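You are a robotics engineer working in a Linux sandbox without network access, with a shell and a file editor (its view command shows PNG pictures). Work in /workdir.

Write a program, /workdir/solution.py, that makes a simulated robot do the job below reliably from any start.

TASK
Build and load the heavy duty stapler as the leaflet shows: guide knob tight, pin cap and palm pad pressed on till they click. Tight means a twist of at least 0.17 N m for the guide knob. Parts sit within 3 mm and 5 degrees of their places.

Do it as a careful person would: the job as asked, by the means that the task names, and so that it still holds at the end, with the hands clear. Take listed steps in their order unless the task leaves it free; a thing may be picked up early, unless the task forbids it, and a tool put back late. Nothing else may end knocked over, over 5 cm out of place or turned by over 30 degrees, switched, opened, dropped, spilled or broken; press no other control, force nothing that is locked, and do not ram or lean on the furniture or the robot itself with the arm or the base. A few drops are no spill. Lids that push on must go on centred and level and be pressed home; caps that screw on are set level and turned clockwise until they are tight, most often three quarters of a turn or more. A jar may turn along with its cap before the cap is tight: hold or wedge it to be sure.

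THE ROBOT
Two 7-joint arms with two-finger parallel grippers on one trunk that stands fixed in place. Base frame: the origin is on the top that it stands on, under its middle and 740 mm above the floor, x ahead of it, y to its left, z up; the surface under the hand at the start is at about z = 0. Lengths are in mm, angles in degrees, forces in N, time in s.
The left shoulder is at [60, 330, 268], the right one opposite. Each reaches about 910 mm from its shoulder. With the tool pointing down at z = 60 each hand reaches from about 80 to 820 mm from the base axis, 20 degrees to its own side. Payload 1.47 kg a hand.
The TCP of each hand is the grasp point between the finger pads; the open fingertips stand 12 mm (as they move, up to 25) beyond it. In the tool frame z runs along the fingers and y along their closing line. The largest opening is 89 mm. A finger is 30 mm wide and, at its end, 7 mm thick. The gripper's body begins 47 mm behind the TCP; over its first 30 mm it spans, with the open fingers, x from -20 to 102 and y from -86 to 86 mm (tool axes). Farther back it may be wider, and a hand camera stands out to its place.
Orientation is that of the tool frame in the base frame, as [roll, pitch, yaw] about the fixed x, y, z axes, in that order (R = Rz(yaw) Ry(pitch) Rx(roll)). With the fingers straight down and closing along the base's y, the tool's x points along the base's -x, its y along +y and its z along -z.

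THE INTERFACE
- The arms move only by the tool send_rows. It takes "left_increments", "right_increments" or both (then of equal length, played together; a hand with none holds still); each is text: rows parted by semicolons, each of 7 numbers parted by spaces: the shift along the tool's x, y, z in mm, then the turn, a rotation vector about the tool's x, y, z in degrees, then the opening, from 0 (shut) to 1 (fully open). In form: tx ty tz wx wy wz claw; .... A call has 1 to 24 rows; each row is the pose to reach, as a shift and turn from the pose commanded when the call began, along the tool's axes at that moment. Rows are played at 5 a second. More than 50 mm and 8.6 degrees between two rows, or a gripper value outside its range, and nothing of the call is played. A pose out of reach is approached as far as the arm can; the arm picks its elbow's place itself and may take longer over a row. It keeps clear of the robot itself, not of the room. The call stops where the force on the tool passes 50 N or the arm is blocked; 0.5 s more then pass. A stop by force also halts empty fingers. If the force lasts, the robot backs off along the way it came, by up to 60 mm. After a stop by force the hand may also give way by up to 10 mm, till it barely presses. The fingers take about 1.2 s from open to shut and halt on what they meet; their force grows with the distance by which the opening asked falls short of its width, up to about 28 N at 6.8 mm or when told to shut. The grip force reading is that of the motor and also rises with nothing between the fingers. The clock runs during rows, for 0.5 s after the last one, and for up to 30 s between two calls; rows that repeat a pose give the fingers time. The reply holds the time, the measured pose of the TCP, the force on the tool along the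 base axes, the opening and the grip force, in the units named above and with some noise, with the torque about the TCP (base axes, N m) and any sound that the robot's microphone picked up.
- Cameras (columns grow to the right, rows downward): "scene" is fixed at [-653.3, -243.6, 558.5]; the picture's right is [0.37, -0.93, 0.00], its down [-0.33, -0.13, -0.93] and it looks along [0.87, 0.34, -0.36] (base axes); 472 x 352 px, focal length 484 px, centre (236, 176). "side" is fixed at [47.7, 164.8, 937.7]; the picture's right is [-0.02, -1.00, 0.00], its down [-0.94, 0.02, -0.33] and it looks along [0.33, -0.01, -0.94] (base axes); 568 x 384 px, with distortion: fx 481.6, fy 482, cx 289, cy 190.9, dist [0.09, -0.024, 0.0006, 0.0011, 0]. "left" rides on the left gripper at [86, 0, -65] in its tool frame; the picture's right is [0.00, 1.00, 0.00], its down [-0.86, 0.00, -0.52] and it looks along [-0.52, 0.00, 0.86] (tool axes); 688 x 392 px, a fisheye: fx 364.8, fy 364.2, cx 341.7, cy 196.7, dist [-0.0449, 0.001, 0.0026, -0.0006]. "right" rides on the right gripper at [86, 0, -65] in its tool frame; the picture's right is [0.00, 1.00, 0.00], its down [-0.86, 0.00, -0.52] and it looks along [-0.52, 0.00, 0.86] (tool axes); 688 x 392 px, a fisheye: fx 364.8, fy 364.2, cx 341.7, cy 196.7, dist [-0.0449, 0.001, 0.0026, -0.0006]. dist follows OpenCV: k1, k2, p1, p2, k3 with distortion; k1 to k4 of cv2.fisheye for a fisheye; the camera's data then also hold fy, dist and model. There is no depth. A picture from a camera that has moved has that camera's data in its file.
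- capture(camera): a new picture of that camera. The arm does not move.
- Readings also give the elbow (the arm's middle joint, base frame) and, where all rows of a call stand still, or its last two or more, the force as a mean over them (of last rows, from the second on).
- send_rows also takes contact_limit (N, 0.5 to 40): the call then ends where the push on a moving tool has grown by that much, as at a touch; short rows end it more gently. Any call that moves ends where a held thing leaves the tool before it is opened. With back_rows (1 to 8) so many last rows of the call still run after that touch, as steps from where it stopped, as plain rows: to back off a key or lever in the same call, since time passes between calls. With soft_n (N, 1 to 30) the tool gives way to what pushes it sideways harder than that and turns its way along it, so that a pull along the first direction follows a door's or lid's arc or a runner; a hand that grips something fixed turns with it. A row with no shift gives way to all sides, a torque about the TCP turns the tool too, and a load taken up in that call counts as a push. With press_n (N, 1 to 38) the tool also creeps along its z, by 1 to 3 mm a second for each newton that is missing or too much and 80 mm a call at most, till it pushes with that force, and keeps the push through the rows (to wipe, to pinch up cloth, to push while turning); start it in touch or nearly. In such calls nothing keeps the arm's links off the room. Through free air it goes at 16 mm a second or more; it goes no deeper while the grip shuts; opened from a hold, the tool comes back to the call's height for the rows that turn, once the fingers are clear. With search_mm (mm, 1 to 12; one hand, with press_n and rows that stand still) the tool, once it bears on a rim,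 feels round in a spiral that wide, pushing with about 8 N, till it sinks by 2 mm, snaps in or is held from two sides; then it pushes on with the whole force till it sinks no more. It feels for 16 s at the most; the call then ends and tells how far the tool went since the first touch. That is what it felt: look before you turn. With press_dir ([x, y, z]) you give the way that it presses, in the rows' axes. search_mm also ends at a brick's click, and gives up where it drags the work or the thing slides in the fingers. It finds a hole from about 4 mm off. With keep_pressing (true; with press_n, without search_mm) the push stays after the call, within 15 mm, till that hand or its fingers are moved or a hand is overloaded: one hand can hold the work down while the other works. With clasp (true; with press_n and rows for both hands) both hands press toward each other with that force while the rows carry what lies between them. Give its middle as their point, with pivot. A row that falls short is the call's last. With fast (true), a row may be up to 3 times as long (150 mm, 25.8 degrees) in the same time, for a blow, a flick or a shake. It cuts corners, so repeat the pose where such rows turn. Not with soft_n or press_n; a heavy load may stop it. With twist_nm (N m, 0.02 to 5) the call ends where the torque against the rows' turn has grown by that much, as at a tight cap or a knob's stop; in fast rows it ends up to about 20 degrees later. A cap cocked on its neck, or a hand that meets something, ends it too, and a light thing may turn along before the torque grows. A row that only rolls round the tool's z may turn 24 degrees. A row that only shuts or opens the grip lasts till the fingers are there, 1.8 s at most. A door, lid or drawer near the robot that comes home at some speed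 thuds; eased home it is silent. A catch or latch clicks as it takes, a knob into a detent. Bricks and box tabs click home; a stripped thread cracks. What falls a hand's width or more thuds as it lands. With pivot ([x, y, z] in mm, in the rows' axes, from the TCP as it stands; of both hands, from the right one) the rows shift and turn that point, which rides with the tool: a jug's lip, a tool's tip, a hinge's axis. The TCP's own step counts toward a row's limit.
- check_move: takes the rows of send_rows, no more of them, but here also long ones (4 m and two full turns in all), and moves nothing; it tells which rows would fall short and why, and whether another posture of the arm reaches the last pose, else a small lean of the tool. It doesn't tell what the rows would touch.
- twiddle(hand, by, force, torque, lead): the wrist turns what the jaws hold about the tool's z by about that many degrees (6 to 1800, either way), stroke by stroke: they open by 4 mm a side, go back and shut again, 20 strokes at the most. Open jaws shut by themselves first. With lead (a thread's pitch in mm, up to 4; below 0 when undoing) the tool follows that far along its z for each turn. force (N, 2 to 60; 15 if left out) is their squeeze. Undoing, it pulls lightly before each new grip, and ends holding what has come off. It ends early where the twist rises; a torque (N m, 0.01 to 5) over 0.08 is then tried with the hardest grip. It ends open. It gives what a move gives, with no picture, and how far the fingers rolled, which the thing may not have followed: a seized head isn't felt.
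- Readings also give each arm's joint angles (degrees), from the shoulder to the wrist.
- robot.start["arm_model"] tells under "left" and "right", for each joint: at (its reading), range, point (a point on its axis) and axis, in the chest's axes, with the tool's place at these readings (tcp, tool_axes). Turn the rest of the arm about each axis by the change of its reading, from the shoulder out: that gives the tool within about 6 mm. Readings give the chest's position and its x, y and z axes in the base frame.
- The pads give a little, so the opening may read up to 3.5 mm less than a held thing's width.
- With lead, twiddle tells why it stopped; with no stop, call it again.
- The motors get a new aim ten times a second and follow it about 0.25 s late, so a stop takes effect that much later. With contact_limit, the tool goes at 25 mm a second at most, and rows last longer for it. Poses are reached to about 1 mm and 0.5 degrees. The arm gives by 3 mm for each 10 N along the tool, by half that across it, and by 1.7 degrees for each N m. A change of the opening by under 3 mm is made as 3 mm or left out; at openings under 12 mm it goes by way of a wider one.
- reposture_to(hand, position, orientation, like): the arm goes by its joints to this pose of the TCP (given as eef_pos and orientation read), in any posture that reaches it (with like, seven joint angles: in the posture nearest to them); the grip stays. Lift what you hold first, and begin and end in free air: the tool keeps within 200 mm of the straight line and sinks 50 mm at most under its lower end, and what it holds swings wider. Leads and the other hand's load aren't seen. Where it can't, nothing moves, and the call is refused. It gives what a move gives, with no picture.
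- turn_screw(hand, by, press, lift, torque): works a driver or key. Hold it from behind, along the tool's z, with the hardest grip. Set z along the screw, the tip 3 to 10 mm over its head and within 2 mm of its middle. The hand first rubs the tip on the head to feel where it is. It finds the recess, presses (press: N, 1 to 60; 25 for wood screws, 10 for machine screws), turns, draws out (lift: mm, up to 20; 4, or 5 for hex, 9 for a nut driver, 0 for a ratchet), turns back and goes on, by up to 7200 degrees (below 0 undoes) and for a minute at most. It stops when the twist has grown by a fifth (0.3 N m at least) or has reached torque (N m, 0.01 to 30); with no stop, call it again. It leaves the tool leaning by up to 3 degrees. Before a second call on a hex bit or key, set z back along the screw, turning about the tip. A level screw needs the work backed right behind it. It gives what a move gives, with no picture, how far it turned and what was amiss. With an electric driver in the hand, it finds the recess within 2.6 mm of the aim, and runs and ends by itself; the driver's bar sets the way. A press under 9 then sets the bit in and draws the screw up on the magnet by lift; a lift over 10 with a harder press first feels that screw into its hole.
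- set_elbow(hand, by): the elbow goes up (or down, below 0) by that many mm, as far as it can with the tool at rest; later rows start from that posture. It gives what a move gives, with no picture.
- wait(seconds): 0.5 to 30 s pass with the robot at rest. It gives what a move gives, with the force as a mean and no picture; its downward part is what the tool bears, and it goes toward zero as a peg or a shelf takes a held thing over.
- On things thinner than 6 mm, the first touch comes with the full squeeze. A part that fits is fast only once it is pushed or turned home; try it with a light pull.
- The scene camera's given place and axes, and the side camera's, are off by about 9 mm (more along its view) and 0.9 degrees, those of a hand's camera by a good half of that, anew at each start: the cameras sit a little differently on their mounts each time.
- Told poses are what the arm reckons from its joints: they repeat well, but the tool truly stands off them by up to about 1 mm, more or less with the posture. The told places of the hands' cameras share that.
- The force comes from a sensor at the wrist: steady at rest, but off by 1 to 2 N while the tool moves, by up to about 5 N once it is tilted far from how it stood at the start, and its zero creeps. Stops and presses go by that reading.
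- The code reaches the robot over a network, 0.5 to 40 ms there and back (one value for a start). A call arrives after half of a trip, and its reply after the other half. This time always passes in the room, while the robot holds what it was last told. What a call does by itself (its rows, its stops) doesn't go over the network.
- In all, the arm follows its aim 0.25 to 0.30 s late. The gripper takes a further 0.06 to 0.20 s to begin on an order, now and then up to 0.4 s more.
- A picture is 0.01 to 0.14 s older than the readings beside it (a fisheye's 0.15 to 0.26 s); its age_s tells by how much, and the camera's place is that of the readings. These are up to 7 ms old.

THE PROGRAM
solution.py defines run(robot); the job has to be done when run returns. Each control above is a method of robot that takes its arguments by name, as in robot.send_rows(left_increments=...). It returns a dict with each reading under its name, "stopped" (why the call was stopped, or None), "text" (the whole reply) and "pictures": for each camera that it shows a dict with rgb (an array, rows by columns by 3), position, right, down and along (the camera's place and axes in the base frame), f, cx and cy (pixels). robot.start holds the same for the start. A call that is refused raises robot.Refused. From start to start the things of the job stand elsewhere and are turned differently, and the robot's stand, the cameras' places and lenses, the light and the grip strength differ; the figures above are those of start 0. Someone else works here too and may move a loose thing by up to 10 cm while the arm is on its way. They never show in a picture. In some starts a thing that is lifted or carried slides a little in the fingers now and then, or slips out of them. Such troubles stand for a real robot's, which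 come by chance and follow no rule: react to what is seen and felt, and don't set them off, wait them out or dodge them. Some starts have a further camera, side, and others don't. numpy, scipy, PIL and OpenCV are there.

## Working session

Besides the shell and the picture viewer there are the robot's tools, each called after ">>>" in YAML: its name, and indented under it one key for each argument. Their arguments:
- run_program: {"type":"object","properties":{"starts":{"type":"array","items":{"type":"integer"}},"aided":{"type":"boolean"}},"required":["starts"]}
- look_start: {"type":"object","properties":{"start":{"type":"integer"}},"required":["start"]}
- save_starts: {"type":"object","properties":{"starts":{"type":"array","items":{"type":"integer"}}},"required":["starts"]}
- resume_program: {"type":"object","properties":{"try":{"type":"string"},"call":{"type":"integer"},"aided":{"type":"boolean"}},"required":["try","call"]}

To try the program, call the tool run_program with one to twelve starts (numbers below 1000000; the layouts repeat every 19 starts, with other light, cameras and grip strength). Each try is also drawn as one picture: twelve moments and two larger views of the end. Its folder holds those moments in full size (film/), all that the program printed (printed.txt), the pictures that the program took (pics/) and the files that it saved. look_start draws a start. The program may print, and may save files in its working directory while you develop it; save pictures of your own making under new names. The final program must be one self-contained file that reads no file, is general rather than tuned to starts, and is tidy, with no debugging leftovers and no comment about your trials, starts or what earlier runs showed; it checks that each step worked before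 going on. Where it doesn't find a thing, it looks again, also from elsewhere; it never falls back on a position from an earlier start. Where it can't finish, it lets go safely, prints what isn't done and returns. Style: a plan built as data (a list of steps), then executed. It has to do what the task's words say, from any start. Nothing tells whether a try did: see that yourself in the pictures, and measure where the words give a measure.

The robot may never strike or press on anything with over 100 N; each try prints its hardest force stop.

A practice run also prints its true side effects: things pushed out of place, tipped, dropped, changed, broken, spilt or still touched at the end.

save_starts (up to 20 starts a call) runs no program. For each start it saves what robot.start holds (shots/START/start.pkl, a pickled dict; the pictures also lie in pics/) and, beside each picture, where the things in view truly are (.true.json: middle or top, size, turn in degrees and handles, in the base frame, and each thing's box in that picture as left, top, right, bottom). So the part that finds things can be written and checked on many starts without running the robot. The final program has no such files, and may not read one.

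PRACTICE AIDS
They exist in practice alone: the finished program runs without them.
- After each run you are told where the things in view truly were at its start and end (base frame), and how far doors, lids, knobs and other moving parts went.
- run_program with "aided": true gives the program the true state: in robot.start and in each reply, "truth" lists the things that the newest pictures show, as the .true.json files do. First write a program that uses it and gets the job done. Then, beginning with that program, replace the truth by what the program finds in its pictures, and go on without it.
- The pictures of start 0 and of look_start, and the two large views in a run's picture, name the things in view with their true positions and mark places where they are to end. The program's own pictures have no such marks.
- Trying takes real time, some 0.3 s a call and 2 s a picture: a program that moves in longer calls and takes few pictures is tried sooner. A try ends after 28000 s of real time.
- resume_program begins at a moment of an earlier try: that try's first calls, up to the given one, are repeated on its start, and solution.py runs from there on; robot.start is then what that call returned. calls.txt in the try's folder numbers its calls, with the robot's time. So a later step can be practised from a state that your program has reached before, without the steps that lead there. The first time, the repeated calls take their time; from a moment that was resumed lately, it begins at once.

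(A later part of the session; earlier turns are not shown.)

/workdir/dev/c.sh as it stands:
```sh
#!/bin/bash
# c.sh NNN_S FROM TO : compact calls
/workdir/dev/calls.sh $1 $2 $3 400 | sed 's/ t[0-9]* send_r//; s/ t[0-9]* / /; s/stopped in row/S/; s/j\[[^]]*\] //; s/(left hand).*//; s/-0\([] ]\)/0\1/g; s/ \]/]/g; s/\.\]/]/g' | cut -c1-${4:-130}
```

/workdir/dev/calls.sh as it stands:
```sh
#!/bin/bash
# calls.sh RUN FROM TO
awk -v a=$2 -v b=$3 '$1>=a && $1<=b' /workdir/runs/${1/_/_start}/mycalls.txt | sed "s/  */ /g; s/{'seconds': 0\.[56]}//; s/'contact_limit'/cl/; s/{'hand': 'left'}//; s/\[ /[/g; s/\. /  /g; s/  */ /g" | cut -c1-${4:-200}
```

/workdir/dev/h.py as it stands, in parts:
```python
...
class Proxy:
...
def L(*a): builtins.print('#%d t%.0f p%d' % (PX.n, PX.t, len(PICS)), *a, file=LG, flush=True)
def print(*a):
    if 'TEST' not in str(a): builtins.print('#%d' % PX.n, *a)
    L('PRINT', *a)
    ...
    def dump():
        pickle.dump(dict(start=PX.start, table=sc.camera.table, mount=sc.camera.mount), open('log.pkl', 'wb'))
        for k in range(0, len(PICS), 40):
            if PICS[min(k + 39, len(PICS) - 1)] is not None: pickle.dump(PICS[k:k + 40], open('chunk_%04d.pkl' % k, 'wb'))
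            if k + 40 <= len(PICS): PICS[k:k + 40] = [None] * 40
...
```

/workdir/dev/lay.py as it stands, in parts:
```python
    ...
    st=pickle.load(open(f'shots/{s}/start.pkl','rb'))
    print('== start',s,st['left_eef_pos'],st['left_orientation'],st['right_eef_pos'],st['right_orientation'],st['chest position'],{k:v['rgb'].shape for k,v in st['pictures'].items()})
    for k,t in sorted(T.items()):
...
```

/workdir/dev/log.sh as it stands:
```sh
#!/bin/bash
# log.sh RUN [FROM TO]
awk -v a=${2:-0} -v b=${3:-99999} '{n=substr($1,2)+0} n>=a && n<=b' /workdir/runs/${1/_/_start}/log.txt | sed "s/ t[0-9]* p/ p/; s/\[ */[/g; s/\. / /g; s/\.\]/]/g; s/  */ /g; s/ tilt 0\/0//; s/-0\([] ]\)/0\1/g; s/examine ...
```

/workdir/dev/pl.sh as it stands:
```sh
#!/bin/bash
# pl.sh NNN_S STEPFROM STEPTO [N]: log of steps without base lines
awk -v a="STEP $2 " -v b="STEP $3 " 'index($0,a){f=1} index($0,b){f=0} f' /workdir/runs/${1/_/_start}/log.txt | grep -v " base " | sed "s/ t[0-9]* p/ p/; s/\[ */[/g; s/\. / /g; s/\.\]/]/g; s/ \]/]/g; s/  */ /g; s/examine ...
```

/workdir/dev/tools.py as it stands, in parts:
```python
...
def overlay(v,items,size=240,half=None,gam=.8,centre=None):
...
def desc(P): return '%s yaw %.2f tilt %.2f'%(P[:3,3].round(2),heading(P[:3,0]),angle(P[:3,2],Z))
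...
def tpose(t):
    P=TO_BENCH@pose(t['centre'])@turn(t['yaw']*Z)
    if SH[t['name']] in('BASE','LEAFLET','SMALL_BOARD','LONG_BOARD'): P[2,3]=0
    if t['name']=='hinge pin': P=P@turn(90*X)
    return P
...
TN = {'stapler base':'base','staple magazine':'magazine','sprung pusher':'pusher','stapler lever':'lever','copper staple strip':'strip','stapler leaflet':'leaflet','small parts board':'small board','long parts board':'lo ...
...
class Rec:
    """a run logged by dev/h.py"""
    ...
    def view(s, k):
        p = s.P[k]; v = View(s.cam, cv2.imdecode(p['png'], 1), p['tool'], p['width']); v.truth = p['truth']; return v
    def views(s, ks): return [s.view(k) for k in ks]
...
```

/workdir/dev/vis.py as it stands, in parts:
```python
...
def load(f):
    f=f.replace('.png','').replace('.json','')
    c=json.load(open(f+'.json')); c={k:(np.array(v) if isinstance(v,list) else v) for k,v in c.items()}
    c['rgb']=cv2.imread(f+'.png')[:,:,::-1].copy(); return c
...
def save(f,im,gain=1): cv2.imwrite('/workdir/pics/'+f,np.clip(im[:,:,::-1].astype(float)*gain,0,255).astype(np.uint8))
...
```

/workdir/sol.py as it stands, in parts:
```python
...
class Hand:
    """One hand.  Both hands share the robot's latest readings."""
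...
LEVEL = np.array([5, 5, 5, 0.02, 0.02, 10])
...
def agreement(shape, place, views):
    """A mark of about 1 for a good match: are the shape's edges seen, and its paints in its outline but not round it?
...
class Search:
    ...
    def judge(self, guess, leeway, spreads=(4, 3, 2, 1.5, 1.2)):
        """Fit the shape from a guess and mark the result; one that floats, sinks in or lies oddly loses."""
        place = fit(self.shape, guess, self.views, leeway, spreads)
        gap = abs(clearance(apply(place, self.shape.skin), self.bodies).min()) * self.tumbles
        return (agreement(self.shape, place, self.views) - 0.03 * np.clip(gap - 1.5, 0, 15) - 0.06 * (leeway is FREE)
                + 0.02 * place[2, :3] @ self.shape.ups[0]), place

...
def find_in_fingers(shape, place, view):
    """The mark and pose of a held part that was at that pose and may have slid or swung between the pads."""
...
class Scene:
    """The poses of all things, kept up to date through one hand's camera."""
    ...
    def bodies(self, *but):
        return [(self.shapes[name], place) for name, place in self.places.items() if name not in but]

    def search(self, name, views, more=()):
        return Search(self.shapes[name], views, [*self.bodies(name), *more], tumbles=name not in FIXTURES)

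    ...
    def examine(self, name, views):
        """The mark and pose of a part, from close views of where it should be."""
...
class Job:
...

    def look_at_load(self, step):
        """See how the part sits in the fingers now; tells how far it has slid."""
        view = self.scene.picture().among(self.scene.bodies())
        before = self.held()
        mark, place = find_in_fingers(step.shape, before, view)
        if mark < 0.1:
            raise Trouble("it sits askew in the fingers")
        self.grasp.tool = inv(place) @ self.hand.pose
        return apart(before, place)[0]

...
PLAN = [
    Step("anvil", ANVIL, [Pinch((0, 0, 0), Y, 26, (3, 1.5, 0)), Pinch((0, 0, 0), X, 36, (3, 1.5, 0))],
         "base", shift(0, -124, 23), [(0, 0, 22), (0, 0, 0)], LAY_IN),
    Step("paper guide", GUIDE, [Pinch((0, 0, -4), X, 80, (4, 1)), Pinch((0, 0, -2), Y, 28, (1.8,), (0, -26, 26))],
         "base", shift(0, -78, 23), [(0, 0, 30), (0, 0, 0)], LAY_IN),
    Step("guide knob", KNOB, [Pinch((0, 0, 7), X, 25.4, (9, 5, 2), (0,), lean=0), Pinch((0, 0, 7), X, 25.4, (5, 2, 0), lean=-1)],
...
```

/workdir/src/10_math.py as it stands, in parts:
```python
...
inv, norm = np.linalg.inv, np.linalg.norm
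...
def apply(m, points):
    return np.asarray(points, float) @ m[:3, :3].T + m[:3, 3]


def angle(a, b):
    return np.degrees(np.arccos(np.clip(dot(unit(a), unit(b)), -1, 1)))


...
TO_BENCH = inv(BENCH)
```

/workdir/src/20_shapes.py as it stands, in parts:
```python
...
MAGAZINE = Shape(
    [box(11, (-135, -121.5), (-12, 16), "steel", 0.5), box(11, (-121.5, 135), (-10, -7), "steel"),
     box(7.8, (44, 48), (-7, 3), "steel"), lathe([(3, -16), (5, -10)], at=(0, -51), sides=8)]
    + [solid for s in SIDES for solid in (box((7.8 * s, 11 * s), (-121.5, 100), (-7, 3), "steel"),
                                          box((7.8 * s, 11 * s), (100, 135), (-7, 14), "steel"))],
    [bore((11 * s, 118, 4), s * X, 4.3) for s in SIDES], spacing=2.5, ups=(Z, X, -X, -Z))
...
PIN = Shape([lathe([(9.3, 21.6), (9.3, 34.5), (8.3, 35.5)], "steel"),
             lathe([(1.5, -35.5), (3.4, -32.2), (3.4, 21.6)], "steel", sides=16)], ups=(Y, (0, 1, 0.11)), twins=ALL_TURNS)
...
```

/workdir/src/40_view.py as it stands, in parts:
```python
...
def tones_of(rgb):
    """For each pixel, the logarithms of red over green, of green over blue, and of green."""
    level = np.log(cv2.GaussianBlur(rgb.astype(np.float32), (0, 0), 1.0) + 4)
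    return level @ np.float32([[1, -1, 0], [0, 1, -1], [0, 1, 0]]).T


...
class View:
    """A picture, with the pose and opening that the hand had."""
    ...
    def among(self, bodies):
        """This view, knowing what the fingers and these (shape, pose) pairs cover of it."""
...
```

```bash
cd /workdir && dev/pl.sh 031_12 4 5 8; echo; dev/pl.sh 031_7 7 8 30; echo; dev/pl.sh 031_17 9 10 16; dev/c.sh 031_7 1415 1425 170; grep -i -A6 "side eff\|pushed\|moved" runs/031_start7/printed.txt | head
```

```text
#557 p51 STEP 4 magazine
#590 p57 ex magazine 0.75 [41 73 7] [-158.3 135.3 23.3] err[0 -0.5 -6.7] tilt 180/0 
#590 p57 grasp None
#590 p57 grasp c138 w22/36 f89 l0>f135 l0
#636 p63 PRINT magazine: the left hand was stopped: stopped in row 3 (left hand): the force on the tool passed its limit
#665 p68 PRINT magazine: the left hand was stopped: stopped in row 4 (left hand): the force on the tool passed its limit
#694 p73 PRINT magazine: the left hand was stopped: stopped in row 3 (left hand): the force on the tool passed its limit
#723 p78 PRINT magazine: the left hand was stopped: stopped in row 3 (left hand): the force on the tool passed its limit

#1261 p223 STEP 7 pusher
#1278 p226 ex pusher 0.85 [43 79 0] [-648.5 123.1 16.2] err[-0.8 0.1 -0.8] tilt 9/10 
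#1278 p226 grasp c7 w13/27 f206 l-9>f88 l1
#1287 p227 heard thud
#1289 p227 PRINT pusher: TEST drop at [-235 1 117.3] w0
#1320 p234 survey missing []
#1332 p237 ex pusher 0.83 [50 74 0] [-552.3 187.4 21.6] err[-0.1 0 -0.4] tilt 91/90 
#1398 p249 ex magazine 0.72 [49 14 0] [-323.2 157.1 63.9] err[-0.1 -0.6 -0.1] HOME [0.9 1.1 -0.1] 0.4
#1398 p249 ex front strip 0.75 [54 29 0] [-325.7 59.4 66.7] err[0.3 -0.7 -0.3] HOME [0.1 0.7 -0.2] 0.0
#1398 p249 ex rear strip 0.89 [50 57 1] [-324.6 105 66.8] err[-0.1 -0.3 -0.2] HOME [-0 0.9 -0.2] 0.3
#1412 p252 ex pusher 0.86 [49 74 0] [-552.3 187.4 21.9] err[-0.1 0 -0.1] tilt 91/90 
#1412 p252 grasp None
#1412 p252 grasp None
#1412 p252 grasp c137 w74/88 f110 l-30>f83 l61
#1421 p253 PRINT pusher: the left hand was stopped: stopped in row 1 (left hand): the held thing left the tool; the comm
#1437 p256 ex pusher 0.41 [20 61 11] [-521.1 189.2 18.5] err[0.1 -1 4.5] tilt 0/90 
#1464 p263 survey missing ['pusher']
#1529 p275 comb [-317.7 83.5 63.6]
#1547 p278 ex pusher 0.39 [23 0 0] [-323.9 70.3 66.2] err[197.2 -119.9 52.2] tilt 0/90 
#1579 p286 survey missing ['pusher']
#1644 p298 ex magazine 0.71 [49 14 0] [-323.3 157.2 64] err[-0.1 -0.5 -0] HOME [0.9 1.1 -0.1] 0.5
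#1644 p298 ex front strip 0.75 [54 29 0] [-325.9 59.5 66.7] err[0.1 -0.6 -0.3] HOME [-0 0.6 -0.2] 0.1
#1644 p298 ex rear strip 0.88 [50 57 1] [-324.7 105.1 66.8] err[-0.2 -0.3 -0.2] HOME [-0.1 0.8 -0.2] 0.2
#1660 p301 ex pusher 0.87 [48 73 0] [-521.2 189.5 14.5] err[-0.1 -0.7 0.5] tilt 90/90 
#1660 p301 grasp None
#1660 p301 grasp None
#1660 p301 grasp c142 w21/35 f199 l-10>f134 l-10
#1665 p302 PRINT pusher: the fingers met something
#1679 p305 ex pusher 0.85 [46 74 0] [-521 189.6 14.3] err[0.1 -0.6 0.3] tilt 90/90 
#1745 p317 ex magazine 0.71 [49 13 0] [-323.2 157.2 63.9] err[-0.1 -0.5 -0.1] HOME [0.9 1.1 -0.2] 0.4

#2247 p378 STEP 9 hinge pin
#2259 p381 ex hinge pin 0.86 [43 65 0] [-506.3 35.5 24.2] err[0 0.1 0.2] tilt 90/90 
#2259 p381 grasp c5 w18/32 f180 l4>f181 l10
#2270 p383 load slid 7.5 err[-1.2 1.6 7.8] tilt 101/90 w17.6
#2273 p383 adv at [0.2 -0.5 0.5]
#2276 p384 load slid 0.1 err[-2.6 1.3 6.6] tilt 90/101 w17.6
#2333 p384 PRINT hinge pin: it catches 54 mm short
#2355 p387 ex hinge pin 0.86 [43 65 0] [-503.5 35.1 23.8] err[0.6 0.4 -0.2] tilt 90/90 
#2412 p399 ex lever 1.05 [59 77 0] [-357.3 149.7 89.1] err[0.5 -0.2 0.1] HOME [0.4 -0.3 -0.1] 0.2
#2427 p402 ex hinge pin 0.82 [39 68 1] [-503.7 35.3 24.4] err[0.5 0.6 0.4] tilt 90/90 
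#2427 p402 grasp c5 w18/32 f180 l0>f181 l10
#2438 p404 load slid 0.8 err[0.2 -0.3 -0.2] tilt 90/90 w17.6
#2440 p404 adv at [-0.1 -0.2 0.1]
#2442 p404 adv at [0.7 -0.3 0.5]
#2457 p407 ex hinge pin 0.63 [42 32 0] [-358.3 270.3 67.9] err[0.9 0.1 -0.1] tilt 90/90 HOME [0.5 -0.3 -0.2] 0.6
1415 repost [-556.1 197.1 120.3] f[-0.3 -0.3 0.4] t[9 4 3] w88.8 
1416 wait [-556 197.2 120.3] f[-0.2 0 0.6] t[7 6 1] w88.8 
1417 [-555.9 196.7 74.2] f[-0.3 0 0.6] t[9 5 2] w88.8 
1418 wait [-555.9 196.9 74.5] f[-0.2 -0.1 0.8] t[11 8 1] w88.8 
1420 {cl: 5} [-555.4 196.8 39.4] f[-0.1 0 0.7] t[9 5 3] w88.8 
1421 [-557.5 198.4 44.5] f[-3.3 0.1 8.6] t[18 1 6] w0.0 S 1 
1422 [-557.9 198.7 44.7] f[-0.4 -0.1 0.8] t[11 0 4] w6.0 
1423 [-558.3 198.9 75] f[-0.4 -0.2 1] t[9 1 4] w6.0 
1424 [-557.5 198.6 119.2] f[-0.2 -0.5 0.8] t[10 0 5] w6.0 
1425 repost [-542.5 130.1 120] f[0.2 -0.8 0.5] t[12 6 0] w6.0 
```

```bash
cd /workdir && dev/py <<'E'
for d in '3 6 7 8 9 11 12 14 17 18'.split():
    R=Rec('031_'+d); last={}; o=[]
    for k,p in enumerate(R.P):
        for t in p['truth']:
            if 'board' in t['name'] or 'base' in t['name'] or 'leaflet' in t['name']:
                c=np.r_[apply(TO_BENCH,t['centre']),t['yaw']]
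                if t['name'] in last and norm(c-last[t['name']])>2: o.append('p%d %s %s %s (%s)'%(k,p['step'],t['name'],(c-last[t['name']]).round(),p['by'][-3:]))
                last[t['name']]=c
    print(d,o)
E
```

```text
3 ["p192 lever long parts board [4. 0. 0. 2.] (['w', 'survey', 'look'])"]
6 []
7 ["p253 pusher small parts board [21.  6.  0. -3.] (['locate', 'close_views', 'look'])", "p341 lever long parts board [ 4. -1.  0.  1.] (['w', 'survey', 'look'])", "p385 lever stapler leaflet [-4.  6.  0. -1.] (['locate', 'close_views', 'look'])"]
8 []
9 []
11 []
12 []
14 []
17 []
18 []
```

```bash
cd /workdir && dev/py <<'E'
R=Rec('031_12'); ks=range(51,57); sc=R.at(56); V=R.views(ks); P0=sc.places['magazine']; print(desc(P0))
t=[t for t in R.P[56]['truth'] if 'magazine' in t['name']][0]; T=tpose(t); print(desc(T))
s=sc.search('magazine',V)
m,P=sc.examine('magazine',V); print(m,desc(P)); agreement(MAGAZINE,P,s.views); print(agreement.last)
m2,P2=s.judge(T,LEVEL); print(m2,desc(P2),agreement.last)
s0=sc.search('magazine',R.views(range(8))); print('survey',s0.judge(T,LEVEL)[0],agreement.last,s0.judge(P0,LEVEL)[0],agreement.last)
save('m.png',np.hstack([overlay(V[0],[(MAGAZINE,P)],size=500,half=170,centre=(344,196)),overlay(V[0],[(MAGAZINE,P2)],size=500,half=170,centre=(344,196))]))
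E
```

```text
[-158.6   134.52   22.89] yaw -0.13 tilt 180.00
[-158.39  135.76   30.  ] yaw -0.00 tilt 0.00
0.7534448738590009 [-158.35  135.27   23.28] yaw -0.00 tilt 180.00
[0.41 0.73 0.07]
0.9799319640003116 [-158.14  135.3    29.95] yaw -0.01 tilt 0.00 [0.53 0.85 0.02]
survey 0.8831596271771873 [0.56 0.63 0.  ] 0.710600417922447 [0.44 0.57 0.05]
```

View /workdir/pics/m.png

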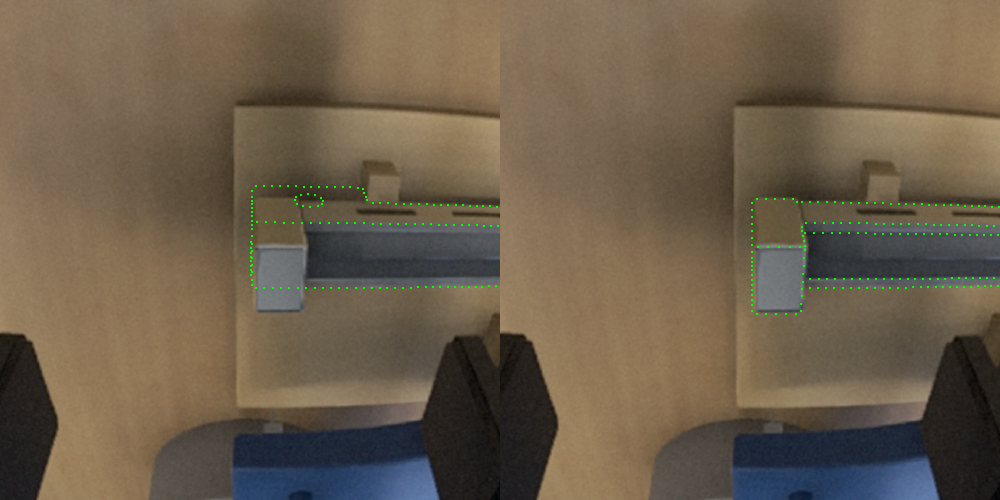

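```bash
cd /workdir && grep -h "load slid" runs/031_*/log.txt runs/029_*/log.txt | awk '$6>1.5' | cut -c1-100; dev/py <<'E'
R=Rec('031_17'); k=382; sc=R.at(k); v=R.view(k).among(sc.bodies()); P=v.tool@inv(R.P[k]['grasp'])
m,Q=find_in_fingers(PIN,P,v); print(m,agreement(PIN,Q,[v]),agreement.last,agreement(PIN,P,[v]),agreement.last)
k=403; v2=R.view(k).among(sc.bodies()); P2=v2.tool@inv(R.P[k]['grasp']); print(agreement(PIN,P2,[v2]),agreement.last)
save('m.png',np.hstack([overlay(v,[(PIN,P)],size=330),overlay(v,[(PIN,Q)],size=330),overlay(v2,[(PIN,P2)],size=330)]))
E
```

```text
#461 t670 p47 load slid 3.3 err[-0.5 -3.9 -0.8] tilt 17/0 w18.8
#1624 t2352 p299 load slid 3.1 err[-0.   2.3 -0.8] tilt 0/0 w22.0
#3602 t5358 p633 load slid 1.8 err[-0.  -0.2  1.7] tilt 1/0 w22.0
#1296 t1814 p218 load slid 1.6 err[ 0.8 -0.4 -0.8] tilt 7/0 w18.9
#2270 t3313 p383 load slid 7.5 err[-1.2  1.6  7.8] tilt 101/90 w17.6
#1064 t1532 p159 load slid 3.3 err[-0.4 -1.7 -2.7] tilt 15/0 w13.0
#1071 t1543 p160 load slid 10.2 err[ -1.1  -1.  -12.7] tilt 12/15 w13.0
#558 t775 p73 load slid 4.0 err[-0.  -2.2 -4.2] tilt 12/1 w18.3
#1195 t1690 p212 load slid 3.9 err[-0.2 -2.2 -1. ] tilt 0/0 w12.9
#587 t856 p69 load slid 2.3 err[0.1 0.1 1.2] tilt 1/0 w12.9
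#147 t214 p29 load slid 2.8 err[ 0.5 -0.2  0. ] tilt 0/1 w79.9
#418 t590 p45 load slid 2.0 err[-0.4 -1.9  0. ] tilt 10/1 w18.5
#761 t1066 p97 load slid 2.0 err[ 0.9  0.6 -1. ] tilt 89/90 w17.5
0.6027811291719832 0.7326846325084103 [0.41 0.62 0.02] 0.492330718322627 [0.16 0.68 0.03]
0.5602518746969274 [0.23 0.66 0.02]
```

View /workdir/pics/m.png

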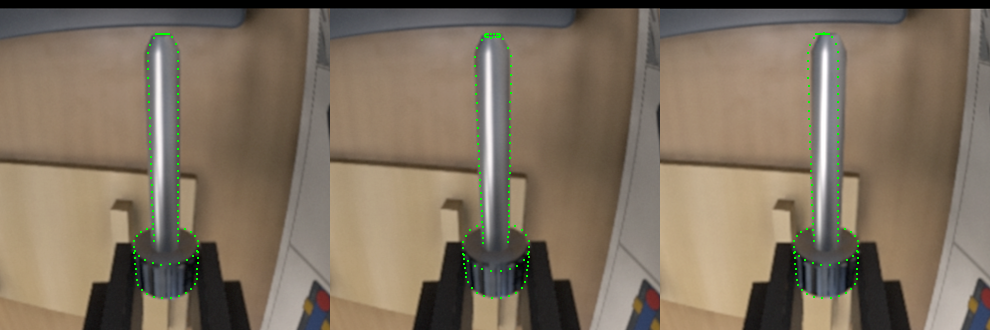

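```bash
cd /workdir; cat > dev/ld0.py <<'E'
# collect in-hand pictures -> dev/load.pkl
from tools import *
import os
D=pickle.load(open('/workdir/dev/load.pkl','rb')) if os.path.exists('/workdir/dev/load.pkl') else {}
for f in sorted(f for a in sys.argv[1:] for f in glob.glob('/workdir/runs/%s*/log.pkl'%a)):
    d=f.split('/')[-2].replace('start','')
    try: r=Rec(d)
    except Exception as e: continue
    if d=='031_13': continue
    ps=[dict(p,first='advance' not in p['by']) for p in r.P if 'look_at_load' in p['by'] and p['truth']]
    for p in ps: p['png']=cv2.imencode('.jpg',cv2.imdecode(p['png'],1),[cv2.IMWRITE_JPEG_QUALITY,97,cv2.IMWRITE_JPEG_SAMPLING_FACTOR,cv2.IMWRITE_JPEG_SAMPLING_FACTOR_444])[1]
    st=dict(r.L['start']); st['pictures']={'left':dict(st['pictures']['left'],rgb=np.zeros((392,688,0)))}
    if ps: D[d]=(st,r.L['mount'],r.L['table'],ps)
pickle.dump(D,open('/workdir/dev/load.pkl','wb')); print({d:len(v[3]) for d,v in D.items()})
E
cd dev; python3 ld0.py 026 027 028 029 031; ls -la load.pkl; cat > ld1.py <<'E'
from tools import *
np.set_printoptions(precision=1)
D=pickle.load(open('/workdir/dev/load.pkl','rb'))
def cases(pat='.'):
    for d,(st,mount,table,ps) in D.items():
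        sc=Scene(Hand(None,'left',dict(st)),{x.name:x.shape for x in PLAN}); sc.camera.mount,sc.camera.table=mount,table
        for i,p in enumerate(ps):
            n=p['step']
            if not p['first'] or not re.search(pat,n): continue
            sc.places={k:v for k,v in p['places'].items() if k in sc.shapes and k!='wall'}; v=View(sc.camera,cv2.imdecode(p['png'],1),p['tool'],p['width']).among(sc.bodies()); P=v.tool@inv(p['grasp'])
            ts=[t for t in p['truth'] if TN.get(t['name'],t['name']) in n]
            if not ts: continue
            t=min(ts,key=lambda t:norm(apply(TO_BENCH,t['centre'])-P[:3,3]))
            yield d,i,n,v,P,apply(TO_BENCH,t['centre']),t['tilt']
if __name__=='__main__':
    N=0
    for d,i,n,v,P,c,tilt in cases(sys.argv[1]):
        sh=STEP[n].shape; m,Q=find_in_fingers(sh,P,v); N+=1
        tl=lambda P:min(abs(angle(P[:3,2],Z)-tilt),abs(180-angle(P[:3,2],Z)-tilt))
        if max(norm(P[:3,3]-c),norm(Q[:3,3]-c))>1.9 or max(tl(P),tl(Q))>4: print(d,i,n,'nom %.2f'%agreement(sh,P,[v]),P[:3,3]-c,round(tl(P)),'| est %.2f/%.2f'%(agreement(sh,Q,[v]),m),Q[:3,3]-c,round(tl(Q)))
    print(N)
E
time OMP_NUM_THREADS=1 python3 ld1.py .
```

```text
{'027_16': 4, '028_5': 2, '029_3': 10, '029_7': 7, '031_11': 4, '031_12': 7, '031_14': 17, '031_17': 14, '031_18': 10, '031_3': 8, '031_6': 10, '031_7': 5, '031_8': 5, '031_9': 5}
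-rw-r--r-- 1 agent agent 11757869 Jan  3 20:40 load.pkl
027_16 1 paper guide nom 0.42 [-0.3 -0.5  2.3] 1 | est 0.88/0.87 [-0.3 -0.5  0.1] 1
027_16 2 paper guide nom 0.39 [-0.5  0.4  3. ] 1 | est 0.89/0.82 [-0.4 -0.8  0.5] 0
029_3 4 guide knob nom 0.60 [-1.4  0.9  1.3] 0 | est 0.62/0.61 [-1.4  0.9  1.4] 0
029_3 8 magazine nom 0.30 [-0.8  0.9  0.3] 1 | est 0.42/0.39 [-0.8  0.9 -2.1] 1
029_7 6 magazine nom 0.33 [ 0.8 21.8 -0.1] 1 | est 0.34/0.34 [ 0.7 21.8  0. ] 1
031_12 3 guide knob nom 0.39 [-0.9  0.6  1.1] 1 | est 0.69/0.69 [-0.9  0.6  1.7] 1
031_12 5 return spring nom 0.36 [-0.2 -0.7 -0.5] 0 | est 0.52/0.43 [-0.4 -2.6 -0.6] 10
031_14 3 magazine nom 0.35 [ 0.4 -0.8 -0.6] 0 | est 0.44/0.38 [-0.   2.3 -0.8] 0
031_17 1 return spring nom 0.41 [0.1 0.4 0.4] 0 | est 0.65/0.58 [ 0.9 -0.5 -0.8] 6
031_17 8 hinge pin nom 0.49 [0.2 0.2 0.5] 0 | est 0.73/0.60 [-1.2  1.6  7.9] 11
031_17 11 pin cap nom 0.20 [ 0.6  0.5 -0.8] 8 | est 0.61/0.50 [ 0.6  0.4 -0. ] 1
031_18 9 rear strip nom 0.42 [-0.6 -0.4 -0.6] 0 | est 0.53/0.44 [-0.6 -2.5 -1.8] 14
031_3 5 rear strip nom 0.33 [-0.3  0.7 -0.3] 0 | est 0.67/0.53 [-0.4 -1.8 -2.8] 14
031_7 3 front strip nom 0.33 [-0.2 -0.6  2.6] 0 | est 0.63/0.53 [-0.2 -2.2 -1. ] 0
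86
real	1m6.746s
user	1m6.628s
sys	0m0.104s
```

```bash
cd /workdir && dev/calls.sh 031_6 555 568 400 | sed 's/ t[0-9]* / /; s/stopped in row/S/; s/(left hand).*//' | cut -c1-150; dev/calls.sh 031_12 458 466 400 | sed 's/ t[0-9]* / /; s/stopped in row/S/; s/(left hand).*//' | cut -c1-150; dev/log.sh 031_14 1600 1985 | grep -v " base " | cut -c1-130; dev/py <<'E'
st=pickle.load(open('/workdir/shots/0/start.pkl','rb')); print(st['arm_model']['left']['range'])
o=[]
for f in sorted(glob.glob('/workdir/shots/*/start.pkl')):
    im=pickle.load(open(f,'rb'))['pictures']['scene']['rgb']; t=tones_of(im); o.append(np.median(t[120:170,2:25].reshape(-1,3),0)-np.median(t[325:350,120:200].reshape(-1,3),0))
o=np.array(o); print(o.min(0),o.max(0))
E
```

```text
555 wait [-337.1 90.7 89.8] f[0.4 0.2 -0.3] t[-3 6 0.] w18.3 j[21 -22 13 164 8 38 -15] 
556 send_r {cl: 4} [-337.4 89.9 74.2] f[0.4 0.4 -0.3] t[-4 7 0.] w18.3 j[21 -20 14 166 9 33 -16] S 8 
557 wait [-337.4 90 74.3] f[0.5 0.3 -0.3] t[-4 7 1.] w18.3 j[21 -20 14 165 9 33 -16] 
559 send_r [-337.4 90.2 73.3] f[0.5 0.3 -0.3] t[-4 8 -1.] w18.3 j[21 -19 14 166 9 33 -16] 
560 send_r [-337.4 90.1 72.1] f[0.6 0.3 -0.4] t[-2 8 0.] w18.3 j[21 -19 14 166 8 32 -16] 
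561 send_r [-337.4 90 70.7] f[0.4 0.3 -0.3] t[-6 7 0.] w18.3 j[21 -19 14 166 8 32 -16] 
562 send_r {cl: 4} [-337.8 84.6 60.3] f[0.4 -0.6 0.1] t[-6 6 1.] w17.6 j[27 -22 9 175 17 16 -22] S 9 
563 send_r [-336.6 85.1 60.2] f[0.2 0.1 0.1] t[-5 5 1.] w23.9 j[28 -22 8 176 17 15 -23] 
564 send_r [-337 85.1 99.9] f[0.4 0.2 0 ] t[-1 4 0.] w23.9 j[25 -34 9 174 15 28 -21] 
565 send_r [-337.6 84.9 139.8] f[0.4 0.1 0.2] t[-4 6 0.] w23.9 j[24 -42 9 171 13 40 -20] 
566 repost [-323.9 34.3 140.3] f[0.4 0.3 -0.2] t[-2 6 0.] w23.9 j[31 -46 2 169 2 57 77] 
567 wait [-324 34.4 140.2] f[0.4 0.3 -0.2] t[-3 4 -1.] w23.9 j[31 -46 2 169 2 57 77] 
568 send_r [-324.3 34 110.1] f[0.4 0.4 -0.3] t[-3 7 0.] w23.9 j[31 -42 2 172 2 49 76] 
458 send_r {cl: 9} [-460.3 202.7 69.7] f[0.1 -0.2 -0.4] t[1 4 -3.] w18.8 j[10 9 10 136 -2 36 16] 
459 send_r [-290.2 95 89.5] f[-0.1 0.1 -0.4] t[4 1 -2.] w18.8 j[28 -23 16 164 10 38 -15] 
460 wait [-290.2 95.2 89.6] f[-0 -0.1 -0.2] t[0 3 -2.] w18.8 j[28 -23 16 164 10 38 -15] 
462 send_r [-290.6 91.6 90.4] f[-0 -0.2 -0.1] t[0 1 -2.] w18.8 j[36 -34 10 179 20 19 -22] 
463 wait [-290.6 91.6 90.4] f[-0.1 -0.2 -0.2] t[1 1 -2.] w18.8 j[36 -34 10 179 20 19 -22] 
464 send_r {cl: 4} [-290 92.4 76.7] f[0.1 -0.4 0.4] t[4 -0 -2.] w18.8 j[38 -29 10 179 22 14 -22] S 8 
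465 wait [-290.1 92.5 76.7] f[0.1 -0.3 0.2] t[5 1 -2.] w18.8 j[38 -29 10 179 22 14 -22] 
#1611 p297 ex magazine 1.01 [54 87 1] [-207.6 135.1 29.7] err[0.3 -0.6 -0.3] 
#1611 p297 grasp c11 w22/36 f90 l-10>f96 l-10
#1624 p299 load slid 3.1 err[0 2.3 -0.8] w22.0
#1627 p299 adv at [-0.2 0 -0.4]
#1628 p299 adv at [-0.2 0.1 0.6]
#1629 p299 adv at [0.7 0.1 -0.6]
#1630 p299 adv at [-0.3 0.5 -1.8]
#1666 p305 ex magazine 0.40 [25 -4 0] [-342.9 133.4 65.2] err[0 -1.7 10.2] tilt 0/5 HOME [0 -4 1.2] 0.1
#1666 p305 measure magazine 0.37 True key [-0.1 0.3 0.3]
#1666 p305 PRINT magazine: it is not seen in its place
#1700 p311 ex magazine 0.40 [25 -4 0] [-342.8 133.3 64.9] err[0.1 -1.8 9.9] tilt 0/5 HOME [0.1 -4.1 0.9] 0.1
#1727 p318 survey missing ['magazine'] cpu 741
#1772 p330 comb [-343.1 134.7 54.8]
#1803 p336 ex magazine 1.02 [57 7 0] [-342.8 134.9 54.3] err[0.2 -0.1 -0.7] tilt 5/5 HOME [0.4 -2.4 -9.7] 5.4
#1869 p348 ex paper guide 0.90 [60 37 0] [-334.1 59.7 23.1] err[0.4 -0.4 0.1] HOME [0.5 -0.3 0.2] 0.3
#1900 p354 ex magazine 1.01 [56 8 0] [-342.7 134.8 54.3] err[0.3 -0.2 -0.7] tilt 5/5 HOME [0.5 -2.7 -9.7] 5.4
#1900 p354 grasp c3 w22/36 f96 l5>f96 l0
#1913 p356 load slid 0.6 err[-0.1 -0.9 0.2] tilt 0/1 w22.0
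#1915 p356 adv at [-0.2 0.6 0.3]
#1916 p356 adv at [0 -0.4 0 ]
#1917 p356 adv at [0.2 -0.5 0.2]
#1918 p356 adv at [0.2 0.5 -0.4]
#1954 p362 ex magazine 0.41 [25 -3 0] [-343.2 136.8 63.9] err[0.4 -1.8 8.9] tilt 0/5 HOME [0 -0.6 -0.1] 0.2
#1954 p362 measure magazine 0.41 True key [0.5 -0.5 -0.1]
#1954 p362 STEP 5 front strip
#1969 p365 ex front strip 0.79 [56 42 0] [-629.4 104.1 17.7] err[0.6 0.1 -0.3] 
#1969 p365 grasp c2 w13/27 f163 l0>f96 l0
#1979 p367 load slid 1.0 err[0.2 -0.7 0.6] tilt 2/0 w12.8
#1981 p367 adv at [0.4 0.3 -0.1]
#1982 p367 adv at [-0.1 0.6 -0.3]
#1983 p367 PRINT front strip: there is nothing for it to rest on
[[-175.0, 175.0], [-116.0, 118.0], [-175.0, 175.0], [-3.0, 181.0], [-175.0, 175.0], [-95.0, 178.0], [-175.0, 175.0]]
[-0.3  -0.43 -0.61] [0.09 0.16 1.04]
```

```bash
cd /workdir && dev/py <<'E'
ims=[cv2.resize(pickle.load(open(f,'rb'))['pictures']['scene']['rgb'],(160,120),interpolation=cv2.INTER_AREA) for f in sorted(glob.glob('/workdir/shots/*/start.pkl'))[:36]]
save('m.png',np.vstack([np.hstack(ims[i:i+6]) for i in range(0,36,6)]))
E
```

```text
(no output)
```

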